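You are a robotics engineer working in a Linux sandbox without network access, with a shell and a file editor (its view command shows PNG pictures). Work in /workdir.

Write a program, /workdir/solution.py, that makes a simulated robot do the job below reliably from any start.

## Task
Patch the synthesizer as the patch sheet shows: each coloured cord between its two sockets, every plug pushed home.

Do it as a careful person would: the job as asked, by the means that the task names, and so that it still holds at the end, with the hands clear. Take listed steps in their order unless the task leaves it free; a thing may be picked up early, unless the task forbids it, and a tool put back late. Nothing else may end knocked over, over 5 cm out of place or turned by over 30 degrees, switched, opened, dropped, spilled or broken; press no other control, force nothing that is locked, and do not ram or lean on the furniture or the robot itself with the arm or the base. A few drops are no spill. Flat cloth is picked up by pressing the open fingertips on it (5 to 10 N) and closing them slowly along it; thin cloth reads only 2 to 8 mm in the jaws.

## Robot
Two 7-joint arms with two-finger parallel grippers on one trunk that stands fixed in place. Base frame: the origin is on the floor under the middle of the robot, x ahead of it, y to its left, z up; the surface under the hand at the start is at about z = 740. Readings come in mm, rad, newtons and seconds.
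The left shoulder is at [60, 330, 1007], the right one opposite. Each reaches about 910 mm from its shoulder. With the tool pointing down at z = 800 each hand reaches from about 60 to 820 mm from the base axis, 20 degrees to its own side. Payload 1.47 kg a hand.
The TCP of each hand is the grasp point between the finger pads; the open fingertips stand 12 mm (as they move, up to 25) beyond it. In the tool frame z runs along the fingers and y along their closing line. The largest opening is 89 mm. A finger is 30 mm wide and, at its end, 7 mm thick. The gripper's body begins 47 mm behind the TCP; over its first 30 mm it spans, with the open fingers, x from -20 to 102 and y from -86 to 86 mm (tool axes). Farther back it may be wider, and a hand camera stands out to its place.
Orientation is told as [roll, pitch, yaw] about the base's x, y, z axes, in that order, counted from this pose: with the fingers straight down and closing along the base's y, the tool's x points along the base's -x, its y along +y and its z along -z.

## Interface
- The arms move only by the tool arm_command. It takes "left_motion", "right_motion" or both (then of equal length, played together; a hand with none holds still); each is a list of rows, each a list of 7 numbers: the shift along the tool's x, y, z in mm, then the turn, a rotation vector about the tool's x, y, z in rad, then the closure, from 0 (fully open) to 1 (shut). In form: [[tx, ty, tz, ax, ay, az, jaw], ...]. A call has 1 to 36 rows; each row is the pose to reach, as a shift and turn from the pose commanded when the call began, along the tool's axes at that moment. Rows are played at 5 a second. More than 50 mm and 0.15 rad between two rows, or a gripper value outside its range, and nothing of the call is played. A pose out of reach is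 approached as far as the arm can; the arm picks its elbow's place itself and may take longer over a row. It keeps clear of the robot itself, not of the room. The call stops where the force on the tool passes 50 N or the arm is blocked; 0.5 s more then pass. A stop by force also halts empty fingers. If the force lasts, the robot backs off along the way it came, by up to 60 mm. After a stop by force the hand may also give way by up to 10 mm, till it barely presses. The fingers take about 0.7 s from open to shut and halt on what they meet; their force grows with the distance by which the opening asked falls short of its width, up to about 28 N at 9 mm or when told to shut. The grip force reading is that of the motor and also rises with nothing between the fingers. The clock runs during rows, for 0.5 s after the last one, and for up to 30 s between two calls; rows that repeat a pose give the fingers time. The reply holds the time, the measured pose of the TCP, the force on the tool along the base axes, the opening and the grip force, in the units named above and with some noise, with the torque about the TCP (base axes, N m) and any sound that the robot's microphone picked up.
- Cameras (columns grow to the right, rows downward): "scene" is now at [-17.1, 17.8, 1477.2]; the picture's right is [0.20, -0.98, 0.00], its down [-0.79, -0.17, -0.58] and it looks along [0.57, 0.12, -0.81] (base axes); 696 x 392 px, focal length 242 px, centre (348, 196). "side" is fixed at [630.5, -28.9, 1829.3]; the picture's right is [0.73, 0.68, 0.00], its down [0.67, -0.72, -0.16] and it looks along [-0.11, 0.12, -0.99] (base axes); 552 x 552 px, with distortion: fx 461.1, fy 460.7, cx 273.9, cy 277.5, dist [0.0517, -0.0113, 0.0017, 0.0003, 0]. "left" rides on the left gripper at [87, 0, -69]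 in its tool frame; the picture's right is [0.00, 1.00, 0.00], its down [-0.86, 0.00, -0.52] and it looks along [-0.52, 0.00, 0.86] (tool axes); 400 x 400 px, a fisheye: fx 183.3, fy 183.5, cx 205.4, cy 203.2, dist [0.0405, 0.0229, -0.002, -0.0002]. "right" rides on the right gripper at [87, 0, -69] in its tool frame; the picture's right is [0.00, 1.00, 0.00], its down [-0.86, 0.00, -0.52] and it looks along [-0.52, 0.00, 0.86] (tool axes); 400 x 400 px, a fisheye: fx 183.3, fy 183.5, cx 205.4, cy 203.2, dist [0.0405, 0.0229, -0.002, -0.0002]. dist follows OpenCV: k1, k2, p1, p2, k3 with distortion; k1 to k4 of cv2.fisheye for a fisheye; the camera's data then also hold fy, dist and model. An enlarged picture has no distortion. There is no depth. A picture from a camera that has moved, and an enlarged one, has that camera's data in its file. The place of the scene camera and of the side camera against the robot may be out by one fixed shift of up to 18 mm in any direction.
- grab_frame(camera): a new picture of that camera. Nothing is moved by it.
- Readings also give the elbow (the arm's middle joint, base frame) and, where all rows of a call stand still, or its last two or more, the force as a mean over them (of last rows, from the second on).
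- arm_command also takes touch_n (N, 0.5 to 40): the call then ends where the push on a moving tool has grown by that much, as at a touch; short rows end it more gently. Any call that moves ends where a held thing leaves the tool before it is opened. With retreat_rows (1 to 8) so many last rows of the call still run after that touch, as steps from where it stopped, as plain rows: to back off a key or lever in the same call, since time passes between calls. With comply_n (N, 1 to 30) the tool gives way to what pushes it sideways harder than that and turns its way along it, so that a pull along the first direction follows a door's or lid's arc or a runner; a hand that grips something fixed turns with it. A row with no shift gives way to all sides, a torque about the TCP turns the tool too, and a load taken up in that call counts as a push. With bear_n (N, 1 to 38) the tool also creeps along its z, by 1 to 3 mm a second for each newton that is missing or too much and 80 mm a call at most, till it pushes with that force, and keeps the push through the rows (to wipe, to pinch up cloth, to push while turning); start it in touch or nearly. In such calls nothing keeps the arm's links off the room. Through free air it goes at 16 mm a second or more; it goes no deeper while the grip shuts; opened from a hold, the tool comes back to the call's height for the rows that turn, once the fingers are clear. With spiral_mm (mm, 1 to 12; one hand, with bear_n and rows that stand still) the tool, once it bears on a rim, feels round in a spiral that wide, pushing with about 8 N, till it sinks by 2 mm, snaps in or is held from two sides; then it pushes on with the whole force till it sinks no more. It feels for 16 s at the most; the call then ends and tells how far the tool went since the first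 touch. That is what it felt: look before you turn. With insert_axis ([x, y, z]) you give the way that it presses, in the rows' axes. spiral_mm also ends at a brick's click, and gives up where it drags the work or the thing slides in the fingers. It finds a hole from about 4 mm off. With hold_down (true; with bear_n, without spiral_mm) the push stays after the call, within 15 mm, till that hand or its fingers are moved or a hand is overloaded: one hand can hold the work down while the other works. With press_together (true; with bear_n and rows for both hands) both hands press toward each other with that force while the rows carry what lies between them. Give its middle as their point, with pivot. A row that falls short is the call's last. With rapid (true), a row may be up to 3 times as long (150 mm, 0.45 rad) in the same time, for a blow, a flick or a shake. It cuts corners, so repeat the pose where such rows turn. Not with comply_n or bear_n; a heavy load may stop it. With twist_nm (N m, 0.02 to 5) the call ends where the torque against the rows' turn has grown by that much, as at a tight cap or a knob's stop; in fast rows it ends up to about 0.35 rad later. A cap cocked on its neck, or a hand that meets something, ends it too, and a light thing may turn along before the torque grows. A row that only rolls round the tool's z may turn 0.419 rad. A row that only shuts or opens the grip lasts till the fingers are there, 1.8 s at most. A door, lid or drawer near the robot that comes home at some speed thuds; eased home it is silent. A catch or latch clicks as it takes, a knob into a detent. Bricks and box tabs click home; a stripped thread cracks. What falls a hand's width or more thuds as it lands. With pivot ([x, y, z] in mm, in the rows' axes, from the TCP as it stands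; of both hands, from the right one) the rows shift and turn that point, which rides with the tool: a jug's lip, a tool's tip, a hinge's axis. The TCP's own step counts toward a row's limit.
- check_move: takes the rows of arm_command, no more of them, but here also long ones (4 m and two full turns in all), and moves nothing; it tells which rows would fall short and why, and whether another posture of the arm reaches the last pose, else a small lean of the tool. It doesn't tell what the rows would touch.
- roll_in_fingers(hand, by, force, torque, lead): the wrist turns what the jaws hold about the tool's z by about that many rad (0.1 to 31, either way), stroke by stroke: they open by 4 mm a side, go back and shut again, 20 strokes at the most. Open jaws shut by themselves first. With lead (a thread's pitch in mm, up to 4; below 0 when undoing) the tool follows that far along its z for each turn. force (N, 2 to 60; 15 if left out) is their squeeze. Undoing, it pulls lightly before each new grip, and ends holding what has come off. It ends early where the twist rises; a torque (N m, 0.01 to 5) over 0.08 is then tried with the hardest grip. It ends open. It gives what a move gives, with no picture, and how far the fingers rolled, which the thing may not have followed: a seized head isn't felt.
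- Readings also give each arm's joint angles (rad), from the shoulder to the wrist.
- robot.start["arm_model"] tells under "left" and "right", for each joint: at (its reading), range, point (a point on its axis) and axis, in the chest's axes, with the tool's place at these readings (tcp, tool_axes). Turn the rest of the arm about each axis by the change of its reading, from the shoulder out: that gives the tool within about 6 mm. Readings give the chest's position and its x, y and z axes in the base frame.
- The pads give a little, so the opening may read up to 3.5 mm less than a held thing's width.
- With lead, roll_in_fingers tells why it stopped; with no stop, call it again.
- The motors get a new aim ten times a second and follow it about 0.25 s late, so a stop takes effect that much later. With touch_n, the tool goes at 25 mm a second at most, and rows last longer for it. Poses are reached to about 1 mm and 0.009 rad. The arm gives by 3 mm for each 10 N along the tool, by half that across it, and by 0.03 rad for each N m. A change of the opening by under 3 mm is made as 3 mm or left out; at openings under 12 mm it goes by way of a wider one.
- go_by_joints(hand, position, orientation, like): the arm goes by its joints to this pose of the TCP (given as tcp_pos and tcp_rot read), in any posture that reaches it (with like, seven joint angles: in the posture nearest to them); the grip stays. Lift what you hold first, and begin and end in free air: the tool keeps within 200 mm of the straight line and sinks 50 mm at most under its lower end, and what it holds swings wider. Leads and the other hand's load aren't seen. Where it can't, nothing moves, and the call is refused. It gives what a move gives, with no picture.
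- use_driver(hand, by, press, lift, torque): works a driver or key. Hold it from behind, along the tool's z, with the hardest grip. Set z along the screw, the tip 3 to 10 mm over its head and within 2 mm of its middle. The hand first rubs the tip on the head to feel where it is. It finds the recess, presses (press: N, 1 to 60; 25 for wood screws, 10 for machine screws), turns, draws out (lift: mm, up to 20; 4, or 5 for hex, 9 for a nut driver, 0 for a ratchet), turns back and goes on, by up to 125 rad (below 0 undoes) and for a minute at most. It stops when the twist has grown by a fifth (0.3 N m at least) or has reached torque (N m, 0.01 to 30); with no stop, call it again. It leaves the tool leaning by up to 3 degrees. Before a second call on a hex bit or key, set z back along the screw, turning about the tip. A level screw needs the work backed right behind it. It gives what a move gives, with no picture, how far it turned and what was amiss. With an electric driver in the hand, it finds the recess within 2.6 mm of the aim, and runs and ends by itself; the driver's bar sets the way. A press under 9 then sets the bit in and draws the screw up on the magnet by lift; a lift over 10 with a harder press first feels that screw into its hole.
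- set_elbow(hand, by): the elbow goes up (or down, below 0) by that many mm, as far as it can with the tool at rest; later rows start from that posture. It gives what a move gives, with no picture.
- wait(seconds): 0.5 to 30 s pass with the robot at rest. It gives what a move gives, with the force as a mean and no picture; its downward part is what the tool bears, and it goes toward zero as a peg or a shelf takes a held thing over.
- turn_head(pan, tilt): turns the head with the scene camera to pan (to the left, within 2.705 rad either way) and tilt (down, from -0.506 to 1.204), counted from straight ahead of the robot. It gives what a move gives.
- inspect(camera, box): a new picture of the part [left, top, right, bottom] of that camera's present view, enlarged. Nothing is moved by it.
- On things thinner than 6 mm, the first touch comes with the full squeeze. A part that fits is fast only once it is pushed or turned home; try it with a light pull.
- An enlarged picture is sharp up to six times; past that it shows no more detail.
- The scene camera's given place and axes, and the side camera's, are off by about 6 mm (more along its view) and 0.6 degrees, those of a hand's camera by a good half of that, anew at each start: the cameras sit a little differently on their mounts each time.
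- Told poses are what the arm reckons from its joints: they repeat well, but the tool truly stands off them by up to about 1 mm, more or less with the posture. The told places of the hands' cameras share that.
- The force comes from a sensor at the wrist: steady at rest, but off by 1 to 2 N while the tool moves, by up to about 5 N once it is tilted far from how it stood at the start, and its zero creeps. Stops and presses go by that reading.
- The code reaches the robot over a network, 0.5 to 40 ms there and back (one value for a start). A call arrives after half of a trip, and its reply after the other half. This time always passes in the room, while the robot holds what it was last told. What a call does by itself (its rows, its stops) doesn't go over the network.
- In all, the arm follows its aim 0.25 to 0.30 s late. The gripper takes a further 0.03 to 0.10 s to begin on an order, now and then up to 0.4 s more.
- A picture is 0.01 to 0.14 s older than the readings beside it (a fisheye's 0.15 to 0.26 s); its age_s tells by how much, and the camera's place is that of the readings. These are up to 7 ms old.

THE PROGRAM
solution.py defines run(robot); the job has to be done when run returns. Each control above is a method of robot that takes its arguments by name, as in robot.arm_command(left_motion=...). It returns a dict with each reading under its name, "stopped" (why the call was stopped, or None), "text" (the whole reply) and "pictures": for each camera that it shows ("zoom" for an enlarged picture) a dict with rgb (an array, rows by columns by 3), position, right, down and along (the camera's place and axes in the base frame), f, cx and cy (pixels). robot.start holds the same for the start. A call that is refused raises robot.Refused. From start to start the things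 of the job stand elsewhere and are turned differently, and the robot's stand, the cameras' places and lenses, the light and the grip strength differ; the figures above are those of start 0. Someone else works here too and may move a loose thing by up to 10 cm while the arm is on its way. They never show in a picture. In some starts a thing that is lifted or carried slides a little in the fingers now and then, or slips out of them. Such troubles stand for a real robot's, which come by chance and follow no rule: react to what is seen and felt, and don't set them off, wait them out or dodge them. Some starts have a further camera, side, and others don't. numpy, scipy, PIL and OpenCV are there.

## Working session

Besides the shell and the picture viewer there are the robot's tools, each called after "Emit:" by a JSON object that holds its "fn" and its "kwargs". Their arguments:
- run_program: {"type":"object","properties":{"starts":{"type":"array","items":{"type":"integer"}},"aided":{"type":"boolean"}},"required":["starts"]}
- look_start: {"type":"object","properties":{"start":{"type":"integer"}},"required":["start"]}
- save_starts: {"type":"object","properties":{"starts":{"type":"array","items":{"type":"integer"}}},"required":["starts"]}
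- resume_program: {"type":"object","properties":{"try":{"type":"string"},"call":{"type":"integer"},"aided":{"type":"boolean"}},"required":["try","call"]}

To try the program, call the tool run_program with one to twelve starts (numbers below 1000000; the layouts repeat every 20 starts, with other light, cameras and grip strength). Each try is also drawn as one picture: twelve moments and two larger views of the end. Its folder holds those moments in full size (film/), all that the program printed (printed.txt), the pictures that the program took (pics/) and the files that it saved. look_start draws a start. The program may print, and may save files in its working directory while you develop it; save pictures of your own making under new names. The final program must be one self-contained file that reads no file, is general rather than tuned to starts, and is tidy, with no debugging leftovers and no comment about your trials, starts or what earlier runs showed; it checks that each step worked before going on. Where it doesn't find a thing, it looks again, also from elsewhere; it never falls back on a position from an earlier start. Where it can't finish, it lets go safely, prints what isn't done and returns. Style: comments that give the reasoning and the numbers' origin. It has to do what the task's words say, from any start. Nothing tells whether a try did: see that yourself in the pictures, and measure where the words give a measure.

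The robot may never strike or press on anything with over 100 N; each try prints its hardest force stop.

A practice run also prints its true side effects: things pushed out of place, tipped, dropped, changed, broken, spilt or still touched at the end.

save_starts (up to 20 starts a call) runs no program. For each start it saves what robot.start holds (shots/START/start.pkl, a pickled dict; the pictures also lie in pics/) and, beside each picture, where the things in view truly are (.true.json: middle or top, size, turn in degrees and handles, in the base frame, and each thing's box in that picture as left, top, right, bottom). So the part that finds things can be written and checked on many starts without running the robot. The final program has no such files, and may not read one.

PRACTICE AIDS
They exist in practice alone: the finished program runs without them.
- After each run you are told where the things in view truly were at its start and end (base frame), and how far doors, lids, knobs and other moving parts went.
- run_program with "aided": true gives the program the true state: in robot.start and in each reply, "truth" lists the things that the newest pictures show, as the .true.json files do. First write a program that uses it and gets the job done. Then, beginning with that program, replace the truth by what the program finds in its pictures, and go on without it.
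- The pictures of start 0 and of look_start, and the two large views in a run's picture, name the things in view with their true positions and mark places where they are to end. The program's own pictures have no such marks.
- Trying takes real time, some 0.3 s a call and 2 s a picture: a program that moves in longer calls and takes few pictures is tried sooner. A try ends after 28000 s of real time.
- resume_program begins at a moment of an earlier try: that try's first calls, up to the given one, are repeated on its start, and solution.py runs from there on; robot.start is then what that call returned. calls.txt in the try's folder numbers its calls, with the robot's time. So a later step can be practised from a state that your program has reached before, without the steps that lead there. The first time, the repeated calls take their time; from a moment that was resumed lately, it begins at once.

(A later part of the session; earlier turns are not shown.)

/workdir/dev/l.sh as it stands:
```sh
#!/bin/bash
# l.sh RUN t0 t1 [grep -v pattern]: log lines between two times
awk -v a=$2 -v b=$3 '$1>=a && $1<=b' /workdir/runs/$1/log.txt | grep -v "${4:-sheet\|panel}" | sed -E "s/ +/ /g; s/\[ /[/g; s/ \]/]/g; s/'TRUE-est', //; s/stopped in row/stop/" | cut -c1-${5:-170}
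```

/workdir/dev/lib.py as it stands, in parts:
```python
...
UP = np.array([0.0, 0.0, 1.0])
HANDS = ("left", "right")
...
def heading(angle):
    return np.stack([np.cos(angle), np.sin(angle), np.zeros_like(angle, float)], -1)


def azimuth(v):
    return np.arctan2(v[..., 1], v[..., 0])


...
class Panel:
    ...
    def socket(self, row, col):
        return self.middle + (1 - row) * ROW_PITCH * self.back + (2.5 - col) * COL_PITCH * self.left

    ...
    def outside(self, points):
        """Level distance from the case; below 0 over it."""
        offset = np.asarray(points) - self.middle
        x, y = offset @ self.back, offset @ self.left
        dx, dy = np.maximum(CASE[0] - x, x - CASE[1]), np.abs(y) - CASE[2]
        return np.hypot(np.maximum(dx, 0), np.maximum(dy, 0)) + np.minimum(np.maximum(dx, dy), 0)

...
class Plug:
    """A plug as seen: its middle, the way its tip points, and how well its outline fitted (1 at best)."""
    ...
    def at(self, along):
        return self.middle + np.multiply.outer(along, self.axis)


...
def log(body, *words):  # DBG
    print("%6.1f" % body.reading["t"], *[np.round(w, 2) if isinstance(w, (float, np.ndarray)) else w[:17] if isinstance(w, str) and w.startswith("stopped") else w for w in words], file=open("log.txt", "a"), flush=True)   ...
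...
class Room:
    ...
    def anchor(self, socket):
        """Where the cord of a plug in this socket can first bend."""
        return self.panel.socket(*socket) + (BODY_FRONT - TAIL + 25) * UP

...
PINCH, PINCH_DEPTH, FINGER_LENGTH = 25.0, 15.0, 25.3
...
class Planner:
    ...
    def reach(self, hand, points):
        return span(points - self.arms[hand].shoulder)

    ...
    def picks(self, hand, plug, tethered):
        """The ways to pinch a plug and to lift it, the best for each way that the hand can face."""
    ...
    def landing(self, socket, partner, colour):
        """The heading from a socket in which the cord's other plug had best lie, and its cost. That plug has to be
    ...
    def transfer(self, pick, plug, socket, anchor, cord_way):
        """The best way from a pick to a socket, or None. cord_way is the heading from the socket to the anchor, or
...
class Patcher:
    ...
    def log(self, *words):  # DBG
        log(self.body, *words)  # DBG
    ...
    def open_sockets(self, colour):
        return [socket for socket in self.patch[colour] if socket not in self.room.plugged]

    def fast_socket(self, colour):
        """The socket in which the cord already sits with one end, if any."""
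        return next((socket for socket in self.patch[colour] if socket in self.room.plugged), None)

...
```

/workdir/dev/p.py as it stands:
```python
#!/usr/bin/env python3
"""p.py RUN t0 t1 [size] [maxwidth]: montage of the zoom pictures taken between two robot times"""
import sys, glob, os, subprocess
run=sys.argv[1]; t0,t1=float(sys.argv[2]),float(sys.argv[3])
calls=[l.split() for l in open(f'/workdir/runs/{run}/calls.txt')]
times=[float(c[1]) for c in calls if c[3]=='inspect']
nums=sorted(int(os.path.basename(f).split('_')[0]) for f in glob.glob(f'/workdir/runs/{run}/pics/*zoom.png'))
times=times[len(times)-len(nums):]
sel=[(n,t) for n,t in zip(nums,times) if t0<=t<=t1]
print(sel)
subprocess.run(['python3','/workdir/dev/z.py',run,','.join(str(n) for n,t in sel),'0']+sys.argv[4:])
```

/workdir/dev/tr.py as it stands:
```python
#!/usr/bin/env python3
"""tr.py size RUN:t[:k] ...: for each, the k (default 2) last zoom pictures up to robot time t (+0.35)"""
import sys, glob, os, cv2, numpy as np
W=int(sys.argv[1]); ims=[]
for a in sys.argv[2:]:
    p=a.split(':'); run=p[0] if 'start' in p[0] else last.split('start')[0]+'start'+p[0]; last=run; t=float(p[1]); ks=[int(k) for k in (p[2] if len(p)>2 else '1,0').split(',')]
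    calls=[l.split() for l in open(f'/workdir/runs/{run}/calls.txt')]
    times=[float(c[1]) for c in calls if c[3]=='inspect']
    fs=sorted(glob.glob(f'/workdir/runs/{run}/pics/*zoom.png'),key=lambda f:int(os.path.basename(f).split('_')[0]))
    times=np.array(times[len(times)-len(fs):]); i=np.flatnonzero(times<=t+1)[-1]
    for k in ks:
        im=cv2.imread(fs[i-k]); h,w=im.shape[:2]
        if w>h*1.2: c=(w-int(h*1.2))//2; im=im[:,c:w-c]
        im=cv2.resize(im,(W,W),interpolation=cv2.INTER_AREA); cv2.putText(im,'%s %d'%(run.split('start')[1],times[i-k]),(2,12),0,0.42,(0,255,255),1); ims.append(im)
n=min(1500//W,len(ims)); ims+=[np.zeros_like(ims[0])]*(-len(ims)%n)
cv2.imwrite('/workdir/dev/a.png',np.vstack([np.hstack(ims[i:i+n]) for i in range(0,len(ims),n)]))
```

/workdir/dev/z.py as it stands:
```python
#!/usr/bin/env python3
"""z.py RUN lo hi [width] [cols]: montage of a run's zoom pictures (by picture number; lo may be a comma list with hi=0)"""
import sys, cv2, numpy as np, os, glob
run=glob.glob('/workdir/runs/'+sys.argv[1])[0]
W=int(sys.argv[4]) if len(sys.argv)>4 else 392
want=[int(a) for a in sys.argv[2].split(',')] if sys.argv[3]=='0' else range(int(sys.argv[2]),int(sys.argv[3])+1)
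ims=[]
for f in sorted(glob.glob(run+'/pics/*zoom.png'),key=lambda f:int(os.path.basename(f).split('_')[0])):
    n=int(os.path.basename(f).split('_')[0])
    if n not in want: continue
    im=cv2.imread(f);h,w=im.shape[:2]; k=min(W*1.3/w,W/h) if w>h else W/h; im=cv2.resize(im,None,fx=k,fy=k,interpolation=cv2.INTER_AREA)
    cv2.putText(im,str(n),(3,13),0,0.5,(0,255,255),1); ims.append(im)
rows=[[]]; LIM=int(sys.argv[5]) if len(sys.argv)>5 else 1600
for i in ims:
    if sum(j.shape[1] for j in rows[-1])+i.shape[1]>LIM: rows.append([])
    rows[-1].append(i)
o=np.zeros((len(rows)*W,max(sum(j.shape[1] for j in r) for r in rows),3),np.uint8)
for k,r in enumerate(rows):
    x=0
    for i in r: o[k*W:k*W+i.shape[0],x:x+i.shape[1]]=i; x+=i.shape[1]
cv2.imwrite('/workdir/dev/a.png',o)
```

```bash
cd /workdir/dev; cat > t22.py <<'E'
import sys,glob,re,time,numpy as np
G={'__name__':'sol'}; exec(open('/workdir/dev/lib.py').read()+open('/workdir/dev/dbg.py').read(),G); globals().update({k:v for k,v in G.items() if not k.startswith('__')})
G['log']=lambda *a:None
def load(run,n): return G['_Unpickler'](open(f'/workdir/runs/{run}/state_{n}.pkl','rb')).load()
if __name__=='__main__':
  for run,n,c,xy,az in (('030_start26',570,'green',(565,-423),-123),('030_start29',None,'green',(547,-370),-132)):
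    if n is None:
        n=[int(l.split()[-1]) for l in open(f'/workdir/runs/{run}/log.txt') if '---- call' in l and float(l.split()[0])<1015][-1]
    p=load(run,n); R=p.room; P=p.planner
    fast=p.fast_socket(c); so=p.open_sockets(c)[0]; anchor=R.anchor(fast); way=azimuth(R.panel.socket(*fast)-R.panel.socket(*so))
    print(run,'anchor',anchor.round(),'socket',R.panel.socket(*so).round(),'reach L',P.reach('left',R.panel.socket(*so)).round(),'way',np.degrees(way).round())
    def best(q):
        out=[]
        for hand in HANDS:
            if P.reach(hand,q.at(PINCH))<800:
                for pick in P.picks(hand,q,True):
                    pl=P.transfer(pick,q,so,anchor,way)
                    out.append('%s%+d pick %.0f -> %s'%(hand[0],pick.facing,pick.cost,pl and '%.0f tw%.0f m%s'%(pl.cost,np.degrees(pl.twist),pl.meeting.place.round())))
        return out
    print(best(Plug(c,np.array([*xy,747.]),heading(np.radians(az)),1)))
    for a in range(-100,-200,-15):
        w=np.radians(a); q=Plug(c,anchor*[1,1,0]+200*heading(w)+747*UP,heading(w),1)
        print(a,q.middle.round(),R.panel.outside(q.middle).round(),best(q))
    print('landing',np.degrees(P.landing(fast,so,c)[0])-360,P.landing(fast,so,c)[1])
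E
python3 t22.py
```

```text
030_start26 anchor [ 651. -246.  855.] socket [ 568. -162.  790.] reach L 707.0 way -45.0
['r+1 pick 2 -> None', 'r-1 pick 1 -> None']
-100 [ 616. -443.  747.] 155.0 ['r+1 pick 0 -> None', 'r-1 pick 2 -> None']
-115 [ 566. -427.  747.] 135.0 ['r+1 pick 1 -> None', 'r-1 pick 1 -> None']
-130 [ 522. -399.  747.] 112.0 ['r+1 pick 0 -> None', 'r-1 pick 3 -> None']
-145 [ 487. -361.  747.] 97.0 ['r+1 pick 2 -> None', 'r-1 pick 2 -> None']
-160 [ 463. -314.  747.] 96.0 ['r+1 pick 1 -> None', 'r-1 pick 6 -> None']
-175 [ 452. -263.  747.] 101.0 ['l+1 pick 22 -> 29 tw-48 m[ 491. -188.  900.]', 'r+1 pick 2 -> None']
-190 [ 454. -211.  747.] 93.0 ['l+1 pick 2 -> 8 tw-23 m[ 491. -188.  900.]', 'l-1 pick 3 -> 15 tw-3 m[ 491. -188.  900.]', 'r+1 pick 2 -> None', 'r-1 pick 5 -> None']
landing -120.00000000000003 4.344828731854272
030_start29 anchor [ 671. -194.  855.] socket [609. -94. 790.] reach L 693.0 way -58.0
['r+1 pick 2 -> None', 'r-1 pick 3 -> None']
-100 [ 636. -391.  747.] 163.0 ['r+1 pick 1 -> None', 'r-1 pick 2 -> None']
-115 [ 586. -376.  747.] 153.0 ['r+1 pick 0 -> None', 'r-1 pick 2 -> None']
-130 [ 542. -348.  747.] 131.0 ['r+1 pick 2 -> None', 'r-1 pick 2 -> None']
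-145 [ 507. -309.  747.] 109.0 ['r+1 pick 0 -> None', 'r-1 pick 2 -> None']
-160 [ 483. -263.  747.] 96.0 ['r-1 pick 12 -> None', 'r+1 pick 1 -> None']
-175 [ 472. -212.  747.] 97.0 ['l+1 pick 2 -> 5 tw-23 m[ 511. -136.  900.]', 'l-1 pick 6 -> 11 tw-23 m[ 511. -136.  900.]', 'r+1 pick 0 -> None', 'r-1 pick 11 -> None']
-190 [ 474. -160.  747.] 101.0 ['l+1 pick 2 -> 7 tw22 m[ 511. -136.  900.]', 'l-1 pick 4 -> 14 tw42 m[ 501. -194.  860.]', 'r+1 pick 2 -> None', 'r-1 pick 2 -> None']
landing -130.0 1.4560360431029844
```

```bash
cd /workdir; dev/l.sh 030_start36 900 1062 'note.*\[\]$' 130 | head -70; python3 dev/p.py 030_start36 905 1206 250 1500
```

```text
 901.0 ---- call 446
 901.0 track 0.42 4.96
 901.0 scan g(470,423,154|0.88) g(482,462,154|0.88) b(605,206,161|0.88) y(522,-439,150|0.84) y(542,-404,150|0.81)
 901.0 PLAN blue (2, 2) left c64.6 f1
 912.2 examine [608.42 204.43 747.51] [-0.95 0.32 0.02] 0.99 moved [3.56 -1.85 0.51] None
 912.2 plan (2, 2) c6.9 [0. -0. -1.] [440. 220. 1020.] 30.0 2.69 0.0 -40.0 30.0 tw 0.0
 917.6 down stop 7 [-0.17 0.1 -0.2] [-0.6 0.1 0.6]
 918.8 pinch 6.4 [-0.6 0.2 0.]
 947.1 offered 6.1 [-0.5 0.1 -0.8] [1.26 -1.28 -1.45 2.52 0.1 0.8 -2.12]
 951.1 offer seen [-0.33 0.67 2.69] [-0. 0.01 1.] 0.99 None
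 954.3 grip 13.4 [-1.2 0.9 0.7] [-0.2 0.3 -0.8]
 985.6 hover 13.4 [-0.5 -0.4 -0.2] [0.7 0.39 -0.13 1.78 0.08 0.98 1.23]
 985.6 track 0.37 1.96
 988.0 ring None
 989.4 aligned [-0.6 -0.4 0.3] None
 991.6 feel 0 0 stop 8 3.99 [-0.4 -0.5 0.7]
 992.8 nudge 4.0 7.39 [-0.8 0.8 1.6]
 994.0 nudge 3.84 10.89 [0.8 0. 1.5]
 995.1 nudge 4.0 13.49 [-2. 0.2 4.7]
 996.3 nudge 4.0 16.29 [-2. -1. 6.6]
 997.4 nudge 4.0 19.69 [-0.8 0. 7.1]
 998.6 nudge 4.0 21.09 [-2.4 -0.8 11.1]
 999.8 nudge 4.0 22.29 [-2.6 -1.9 14.8]
1000.9 nudge 4.0 26.09 [-0.8 -0.6 14.2]
1002.1 nudge 4.0 28.59 [-1.3 -1.1 16.5]
1003.2 nudge 3.3 29.09 [-3.4 -2.4 21.3]
1004.4 nudge 0.42 29.09 [-2. -0.9 20.5]
1005.6 nudge 0.9 29.08 [-1. -1. 21.4]
1006.7 nudge 0.36 29.18 [-1.4 -0.1 22.5]
1007.9 nudge 0.0 29.18 [0.1 0.2 21.7]
1009.2 nudge -7 29.18 [3.8 2.1 10.6]
1010.6 nudge -5.3 29.18 [6.9 5.1 0.9]
1021.9 shove 3.5 14.39 [3.1 2.3 0.3]
1023.1 nudge 4.0 15.59 [0.6 0.4 2.8]
1024.3 nudge 4.0 16.38 [0.2 -0.2 7.8]
1025.4 nudge 4.0 16.78 [-1.1 -0.2 12.2]
1026.6 nudge 4.0 17.48 [-3.4 -1.8 18.2]
1027.7 nudge 4.0 18.16 [-2.5 -1.2 22.6]
1028.9 nudge 4.0 18.16 [-4. -3. 28.7]
1030.1 nudge 4.0 18.64 [-4.5 -2.7 32.5]
1031.2 note right [-2. -1.7 32.7] ['heard: snap']
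1031.2 nudge 3.3 20.12 [-1.4 -1.3 32.4]
1032.4 nudge 0.0 20.11 [-1. -0.2 32.3]
1033.5 nudge 0.0 20.11 [-1. -0.2 32.5]
1034.9 nudge -7 20.03 [5.2 1.5 21.4]
1036.3 nudge -7 18.55 [3.4 2.8 15.1]
1037.6 nudge -7 18.18 [3.8 3.2 6.9]
1038.8 nudge -3.45 17.78 [3.4 2.1 3.]
1045.5 nudge -4 21.49 [4.5 4.2 -5.7]
1046.7 nudge -4 20.99 [3.8 2.1 -8.7]
1047.8 nudge -4 15.69 [-2.3 -0.1 -11.8]
1049.0 nudge -4 6.89 [-2.3 -2. -5.7]
1050.1 note right [-2.7 -2.3 -0.3] ['heard: pop']
1050.1 nudge -4 -1.41 [-2.1 -1.9 -0.6]
1051.3 nudge -4 -3.31 [2.4 -0.3 0.8]
1051.3 AGAIN
1055.2 track 0.36 1.96
1058.4 ring None
1059.8 aligned [-0.4 -0.2 0.2] None
1061.1 feel 0 0 stop 4 -5.61 [-0.4 -0.6 0.3]
[(503, 910.8), (505, 912.2), (515, 951.1), (525, 985.6), (526, 986.5), (528, 988.1), (568, 1040.7), (579, 1055.2), (580, 1056.3), (582, 1058.4), (630, 1116.3), (641, 1130.8), (642, 1131.7), (644, 1134.2), (697, 1202.0), (700, 1204.7)]
```

View /workdir/dev/a.png

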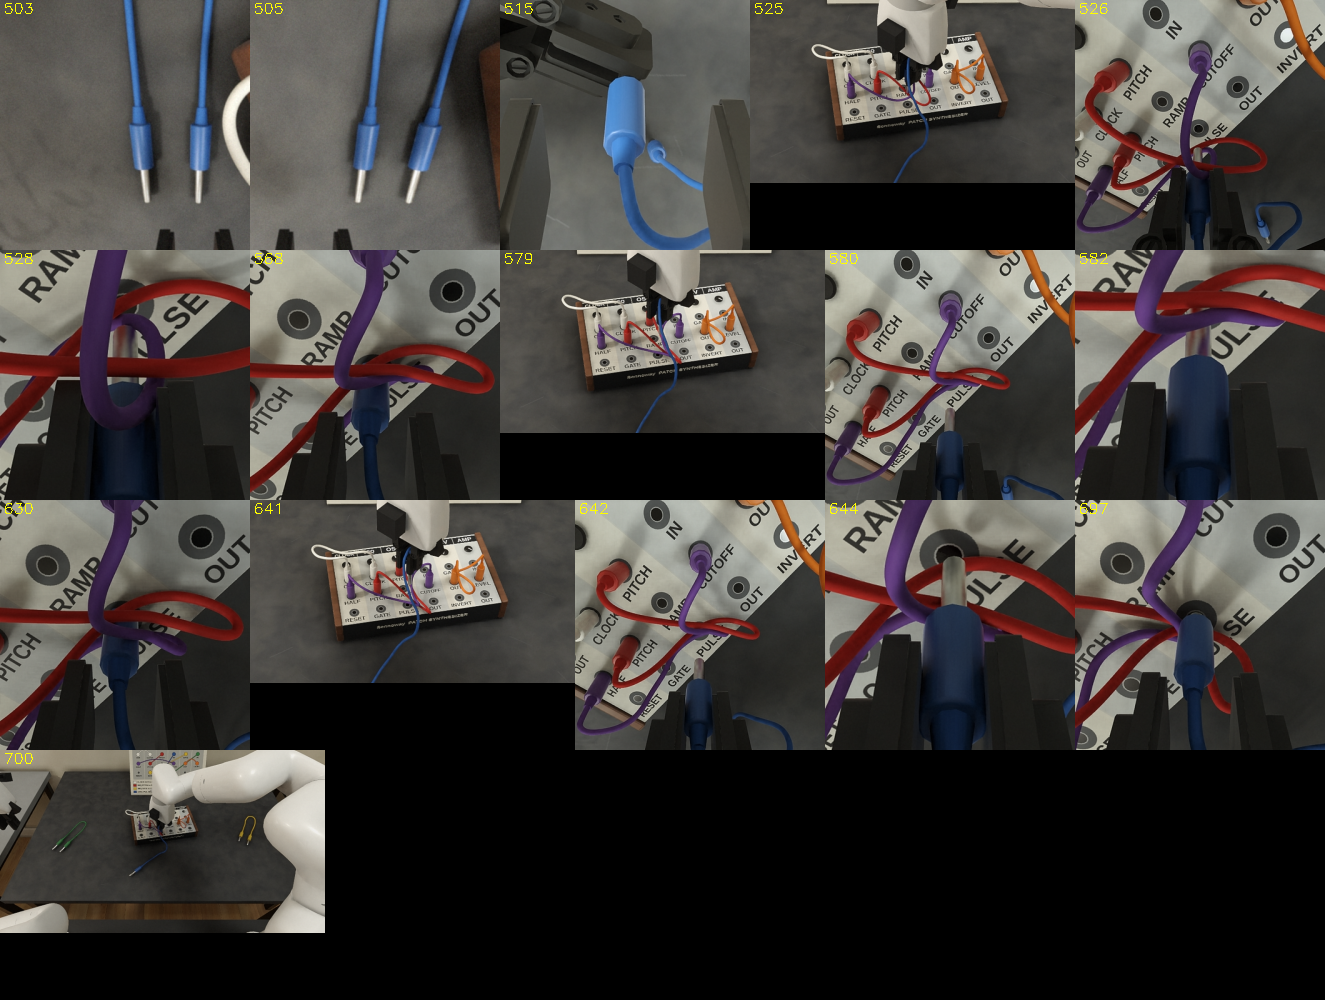

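```bash
cd /workdir; python3 dev/p.py 030_start31 1410 1965 214 1500
```

```text
[(732, 1411.7), (733, 1412.7), (735, 1414.8), (778, 1464.9), (793, 1485.0), (794, 1485.9), (796, 1488.0), (839, 1538.3), (854, 1557.0), (855, 1557.9), (857, 1560.4), (902, 1617.2), (915, 1633.0), (916, 1633.8), (918, 1636.4), (960, 1685.5), (974, 1703.2), (975, 1704.1), (977, 1706.6), (1020, 1757.8), (1036, 1776.7), (1037, 1777.6), (1039, 1780.1), (1105, 1857.6), (1121, 1883.6), (1127, 1905.9), (1128, 1906.9), (1131, 1914.3), (1133, 1915.6), (1140, 1934.0), (1148, 1952.5), (1149, 1953.5), (1152, 1955.6)]
```

View /workdir/dev/a.png

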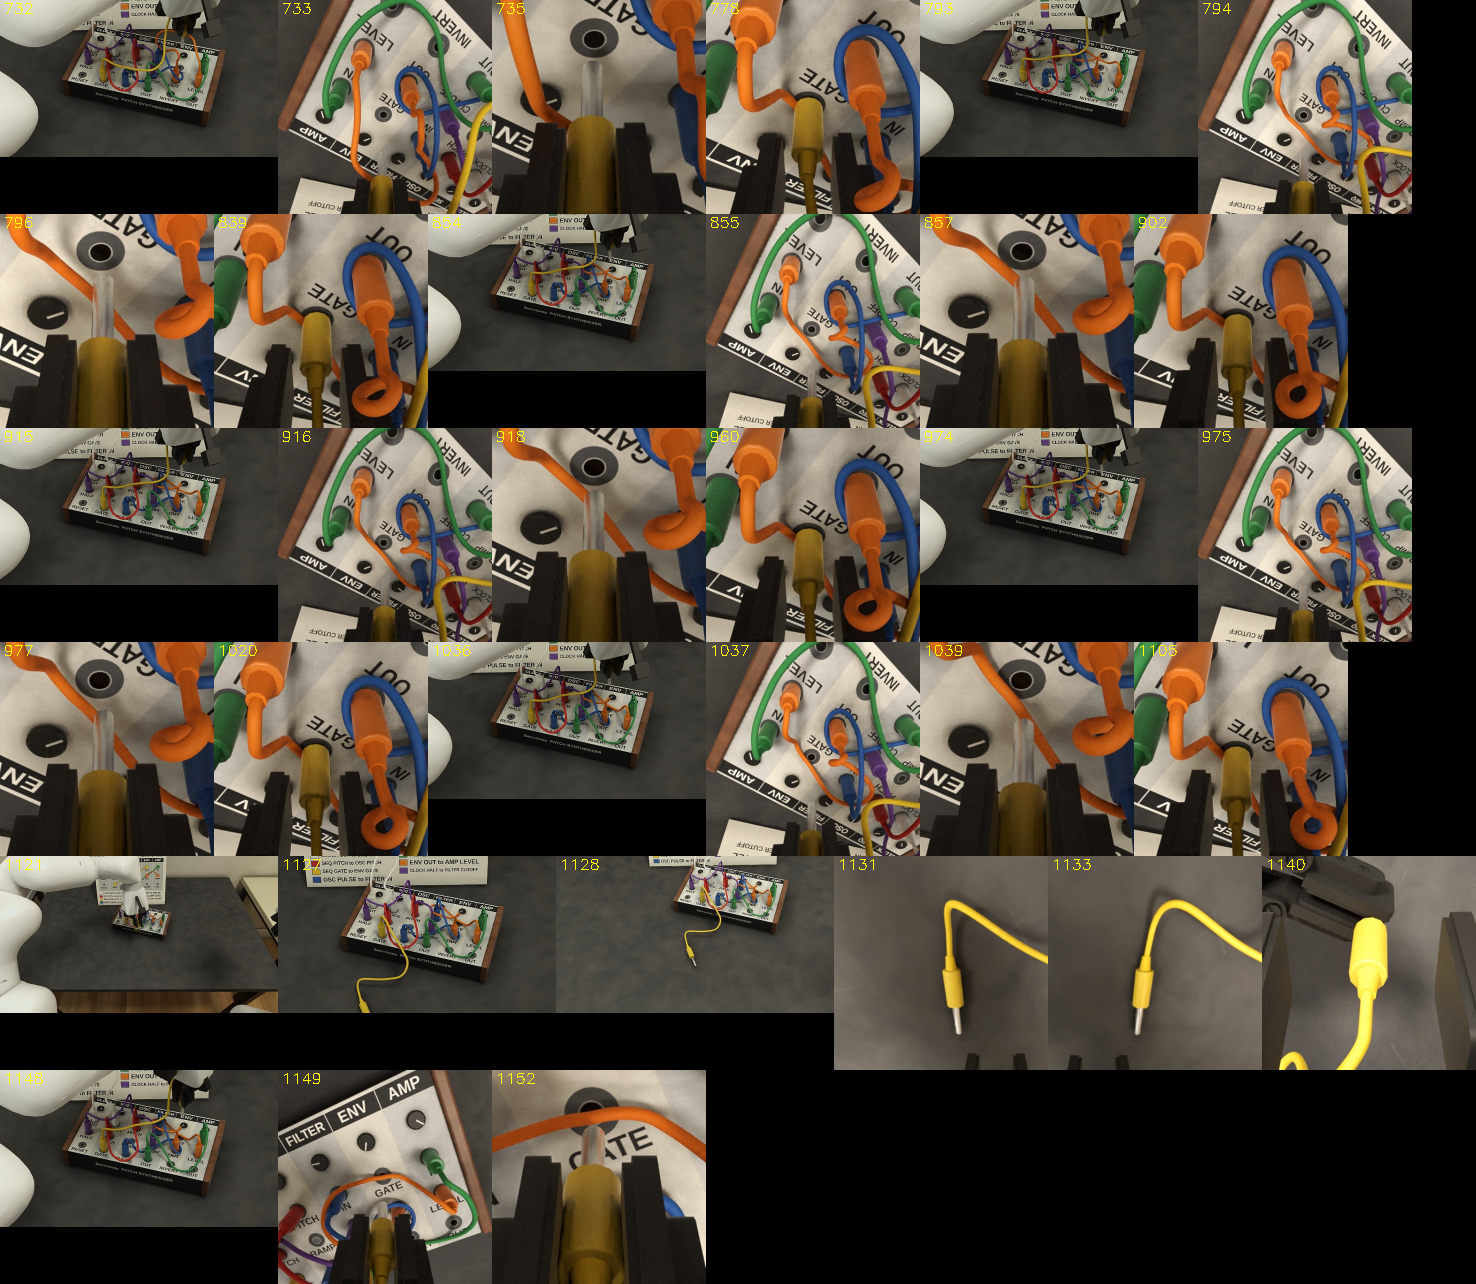

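```bash
cd /workdir; cat > dev/sh.py <<'E'
import sys,re,glob
rows=[]
for d in sorted(sum((glob.glob(f'/workdir/runs/{r}_start*') for r in sys.argv[1:]),[])):
    L=[l.split() for l in open(d+'/log.txt') if l.strip()]; last=None; cur=None
    for w in L:
        if len(w)<2: continue
        if w[1]=='nudge':
            f=float(re.findall(r'[-\d.]+',' '.join(w))[-1]); dep=float(w[3])
            if cur: cur['f']=max(cur['f'],f); cur['d']=max(cur['d'],dep); cur['tr'].append((dep,f))
            else: last=dep
        if w[1]=='shove': cur=dict(s=d.split('start')[1],t=w[0],stall=last,w=float(w[2]),d0=float(w[3]),f=0,d=0,tr=[])
        if w[1] in('in','AGAIN','TROUBLE') and cur:
            rows.append((cur['d0'],'%s@%.0f stall %.1f w%.1f d0 %.1f max %.1f F%.0f %s'%(cur['s'],float(cur['t']),cur['stall'],cur['w'],cur['d0'],cur['d'],cur['f'],w[1][:2]+(w[2] if w[1]=='in' else '')))); cur=None
for _,r in sorted(rows): print(r)
E
python3 dev/sh.py 030 | awk '{printf "%-62s%s", $0, (NR%2?"":"\n")}'; echo; grep -h " in " runs/030_*/log.txt | awk '$2=="in"{printf "%d\n",$3+0.5}' | sort -n | uniq -c | tr '\n' ';'
```

```text
36@1177 stall 15.6 w3.5 d0 10.7 max 14.8 F39 TR               36@1022 stall 29.2 w3.5 d0 14.4 max 21.5 F32 AG               
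35@225 stall 21.1 w6.8 d0 14.6 max 24.9 F25 in24.84           23@938 stall 21.1 w6.7 d0 15.3 max 26.1 F23 in26.05           
38@825 stall 21.2 w7.2 d0 16.1 max 27.4 F23 in27.34           36@1098 stall 21.8 w2.9 d0 16.3 max 21.4 F35 AG               
26@2926 stall 12.5 w7.7 d0 17.7 max 31.4 F19 in31.13          29@1748 stall 19.6 w7.2 d0 17.9 max 28.6 F23 in28.56          
32@1552 stall 19.2 w7.6 d0 18.8 max 29.3 F21 in29.23          26@228 stall 18.9 w7.7 d0 18.9 max 29.7 F23 in29.63           
29@221 stall 19.2 w7.7 d0 19.1 max 29.4 F22 in29.35           29@2056 stall 17.9 w7.7 d0 19.1 max 29.7 F22 in29.58          
29@370 stall 21.7 w7.7 d0 19.2 max 29.5 F23 in29.41           28@1352 stall 19.1 w7.5 d0 19.7 max 30.5 F21 in30.4           
36@574 stall 18.4 w7.7 d0 19.8 max 30.2 F21 in30.23           28@436 stall 19.5 w7.5 d0 19.8 max 30.0 F20 in29.85           
36@783 stall 19.9 w7.7 d0 19.8 max 30.0 F24 in29.92           23@1456 stall 20.1 w7.7 d0 20.0 max 29.9 F22 in29.71          
31@1444 stall 21.0 w7.6 d0 20.0 max 31.1 F32 AG               26@379 stall 19.8 w7.7 d0 20.0 max 30.5 F22 in30.46           
38@693 stall 20.1 w7.5 d0 20.0 max 30.2 F23 in30.11           23@1166 stall 20.4 w7.7 d0 20.1 max 30.3 F25 in30.26          
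35@979 stall 20.8 w7.5 d0 20.1 max 30.2 F24 in30.13           38@1443 stall 20.4 w7.5 d0 20.1 max 30.1 F25 in30.1           
34@1149 stall 21.1 w7.8 d0 20.2 max 30.4 F23 in30.3           34@913 stall 19.2 w8.1 d0 20.3 max 30.6 F22 in30.56           
31@1518 stall 23.6 w7.6 d0 20.5 max 30.6 F30 AG               32@144 stall 19.2 w7.6 d0 20.6 max 30.7 F20 in30.5            
31@1663 stall 20.6 w7.6 d0 20.6 max 30.0 F31 AG               31@1736 stall 22.8 w7.6 d0 20.9 max 31.8 F31 AG               
31@1595 stall 23.7 w7.6 d0 21.0 max 28.7 F31 AG               31@1836 stall 25.0 w7.6 d0 21.2 max 31.4 F31 AG               
37@375 stall 20.4 w7.6 d0 21.2 max 31.5 F22 in31.48           37@1071 stall 25.5 w6.8 d0 23.5 max 27.8 F31 AG               
23@634 stall 25.5 w7.7 d0 24.5 max 30.1 F18 in30.05           35@1412 stall 28.1 w7.5 d0 25.6 max 27.5 F30 AG               
39@1417 stall 26.9 w7.5 d0 26.0 max 29.9 F27 in29.84          31@1991 stall 27.2 w7.6 d0 26.7 max 30.2 F26 in30.08          
29@1324 stall 29.6 w7.7 d0 27.2 max 30.6 F25 in30.51          38@1241 stall 29.3 w7.5 d0 27.2 max 30.5 F28 in30.36          
37@1143 stall 28.3 w7.6 d0 27.2 max 28.7 F30 AG               37@1214 stall 28.0 w7.6 d0 27.2 max 30.6 F29 AG               
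37@1298 stall 30.9 w7.6 d0 27.3 max 29.4 F31 in29.0           29@1643 stall 28.9 w7.7 d0 27.9 max 31.0 F19 in30.91          
26@2176 stall 38.0 w0.0 d0 31.6 max 39.9 F2 AG                26@2336 stall 38.1 w0.0 d0 31.9 max 40.3 F2 AG                
26@2230 stall 34.7 w0.0 d0 32.3 max 40.5 F3 AG                26@2456 stall 35.7 w0.0 d0 32.5 max 40.7 F1 AG                
26@2396 stall 36.6 w0.0 d0 32.6 max 40.5 F2 AG                26@2287 stall 34.9 w0.0 d0 32.7 max 40.3 F0 AG                

      1 25;      2 26;      2 27;     10 28;     41 29;     61 30;     38 31;     11 32;      4 33;      1 35;
```

```bash
cd /workdir; for s in 29 26; do grep -n "stop" runs/030_start$s/log.txt | grep -v "down\|feel" | sed -E "s/ +/ /g" | cut -c1-190; done; echo; dev/l.sh 030_start34 30 56 xx 150;  dev/l.sh 030_start34 680 785 'track\|call' 150; python3 dev/tr.py 300 030_start34:50:1,0 34:695:0 34:735:0 38:48:0 38:88:0 29:1362:1,0 29:1395:0
```

```text
470:1142.1 stop right None [ 675.2 -193. 847.1] [ 4.28 1.74 13.3 ] [ 1.1 0.2 -0.2] [ 0.24 0.8 -0.02 1.2 -0.01 1.28 -0.12]
605:1507.9 stop right 4 [ 684.2 -109.3 845.9] [ 35.46 17.38 -144.1 ] [ 0.3 -0.8 -0.2] row 5 (right hand): the force on the tool changed by as much as was a
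607:1515.3 stop right 4 [ 717.7 -139.6 912.3] [ -0.7 -0.7 -35.76] [-1.2 -0.4 -1.1] [0.23 1.14 0.05 0.42 0.07 1.67 0.95]
663:1648.4 stop left None [620.1 -9.4 844.3] [ 0.58 -0.87 0.5 ] [-0.1 -0.5 0.6] row 3 (left hand): the force on the tool passed its limit at 50 N (th
849:2071.9 stop left 4 [610.7 -97.6 849. ] [ 54.32 -51.22 -141. ] [-0.8 -0.8 -1.4] row 3 (left hand): the force on the tool changed by as much as was as
851:2082.8 stop left 4 [ 587. -134.6 966.5] [ 30.62 -88.22 -23.5 ] [0. 0.4 0.1] [ 0.5 1.19 1.14 0.35 -0.9 1.72 -1.24]
952:2521.7 stop right 4 [ 321.5 -109.2 798. ] [1.5 0.15 1.26] [0.3 0. 0.2] row 16 (right hand): the force on the tool changed by as much as was 
1042:2706.8 stop right None [ 652.7 -238.9 847.7] [-0.29 0.81 -3.66] [-0.7 -0.1 0. ] row 3 (right hand): the force on the tool passed its limit at 50 N (t
1348:3290.9 stop right 6 [ 648.7 -242.8 911.3] [ 5.37 4.13 -148.7 ] [-0.6 1.3 -2.9] row 7 (right hand): the force on the tool changed by as much as was a
1430:3382.8 stop right 6 [ 651.5 -247.2 915.6] [ 7.96 1.23 -144.4 ] [-0.2 0.9 -3.3] row 8 (right hand): the force on the tool changed by as much as was a
1466:3431.5 stop right None [ 653.9 -247.6 847.2] [ 3.46 -1. 12. ] [-0.8 -2.7 -0.5] [ 0.15 0.56 -0.01 1.63 -0. 0.96 0.84]
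1472:3439.9 stop right 6 [ 646. -243.3 921.6] [ 2.68 3.58 -138.4 ] [-1.2 1.4 -5.2] row 9 (right hand): the force on the tool changed by as much as was a

 43.1 examine [737.62 -228.53 747.27] [-0.99 0.08 -0.07] 0.97 moved [-0.72 -0.64 0.27] None
 43.1 plan (0, 0) c11.5 [0. -0. -1.] [380. 75. 1020.] 180.0 3.59 0.0 -120.0 30.0 tw 0.0
 49.6 down stop 7 [0.35 0.4 4.3] [0.1 -0.1 0.7]
 52.4 down stop 7 [-0.26 0.48 4.1] [0. -0.2 0.7]
 55.3 down stop 7 [0.56 -0.29 4.1] [0.1 0. 0.7]
 55.3 TROUBLE the fingers met something beside the white plug
 690.6 examine [717.26 266.02 745.47] [-0.34 -0.94 -0.05] 0.99 moved [0.01 -0.68 -1.53] None
 690.6 plan (1, 3) c13.7 [-0.03 -0.09 -1.] [440. 75. 1020.] -30.0 -0.45 -0.15 20.0 30.0 tw 0.0
 697.1 down stop 7 [1.22 0.36 3.43] [-0.4 -0.4 1.]
 700.0 down stop 7 [0.13 0.56 3.83] [-0.1 -0.8 0.7]
 703.1 down stop 7 [0.72 -0.04 3.53] [-0.1 -0.6 0.8]
 703.1 TROUBLE the fingers met something beside the purple plug
 715.1 scan b(587,248,-166|0.88) b(596,214,-168|0.86) y(650,-359,-150|0.86) y(669,-394,-150|0.85) p(717,267,-109|0.83) p(660,292,-121|0.83) g(716,488,
 715.1 PLAN purple (1, 0) left c63.7 f-1
 729.4 examine [660.01 291.73 746.6] [-0.52 -0.86 -0.04] 0.93 moved [0.24 -0.74 -0.4] None
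 729.4 plan (1, 3) c22.0 [0. 0. -1.] [380. -220. 1020.] 180.0 3.59 0.0 80.0 30.0 tw 0.0
 736.9 down stop 7 [1.07 -0.12 4.1] [-0.2 -0.3 0.7]
 739.8 down stop 7 [0.95 -0.3 3.8] [-0.1 -0.3 0.6]
 742.7 down stop 7 [0.08 0.06 3.8] [0.4 -0.1 1.1]
 742.7 TROUBLE the fingers met something beside the purple plug
 754.6 scan b(587,247,-166|0.87) y(669,-394,-150|0.85) p(718,266,-107|0.85) p(660,292,-121|0.85) b(595,214,-168|0.84) g(716,488,-170|0.82) g(723,449,-
 754.6 PLAN purple (1, 3) left c71.2 f1
 767.6 examine [660.74 291.17 748.04] [-0.51 -0.86 0.03] 0.98 moved [0.57 -1.12 1.04] None
 767.6 plan None c26.5 [0.05 0.09 -1.]
 775.0 down stop 7 [-0.2 -0.26 2.53] [0.1 0.1 1.]
 777.9 down stop 7 [0.31 0.31 2.73] [-0.4 -0.3 0.5]
 781.0 down stop 7 [0.08 -0.64 3.03] [-0.3 -0.2 1.]
 781.0 TROUBLE the fingers met something beside the purple plug
```

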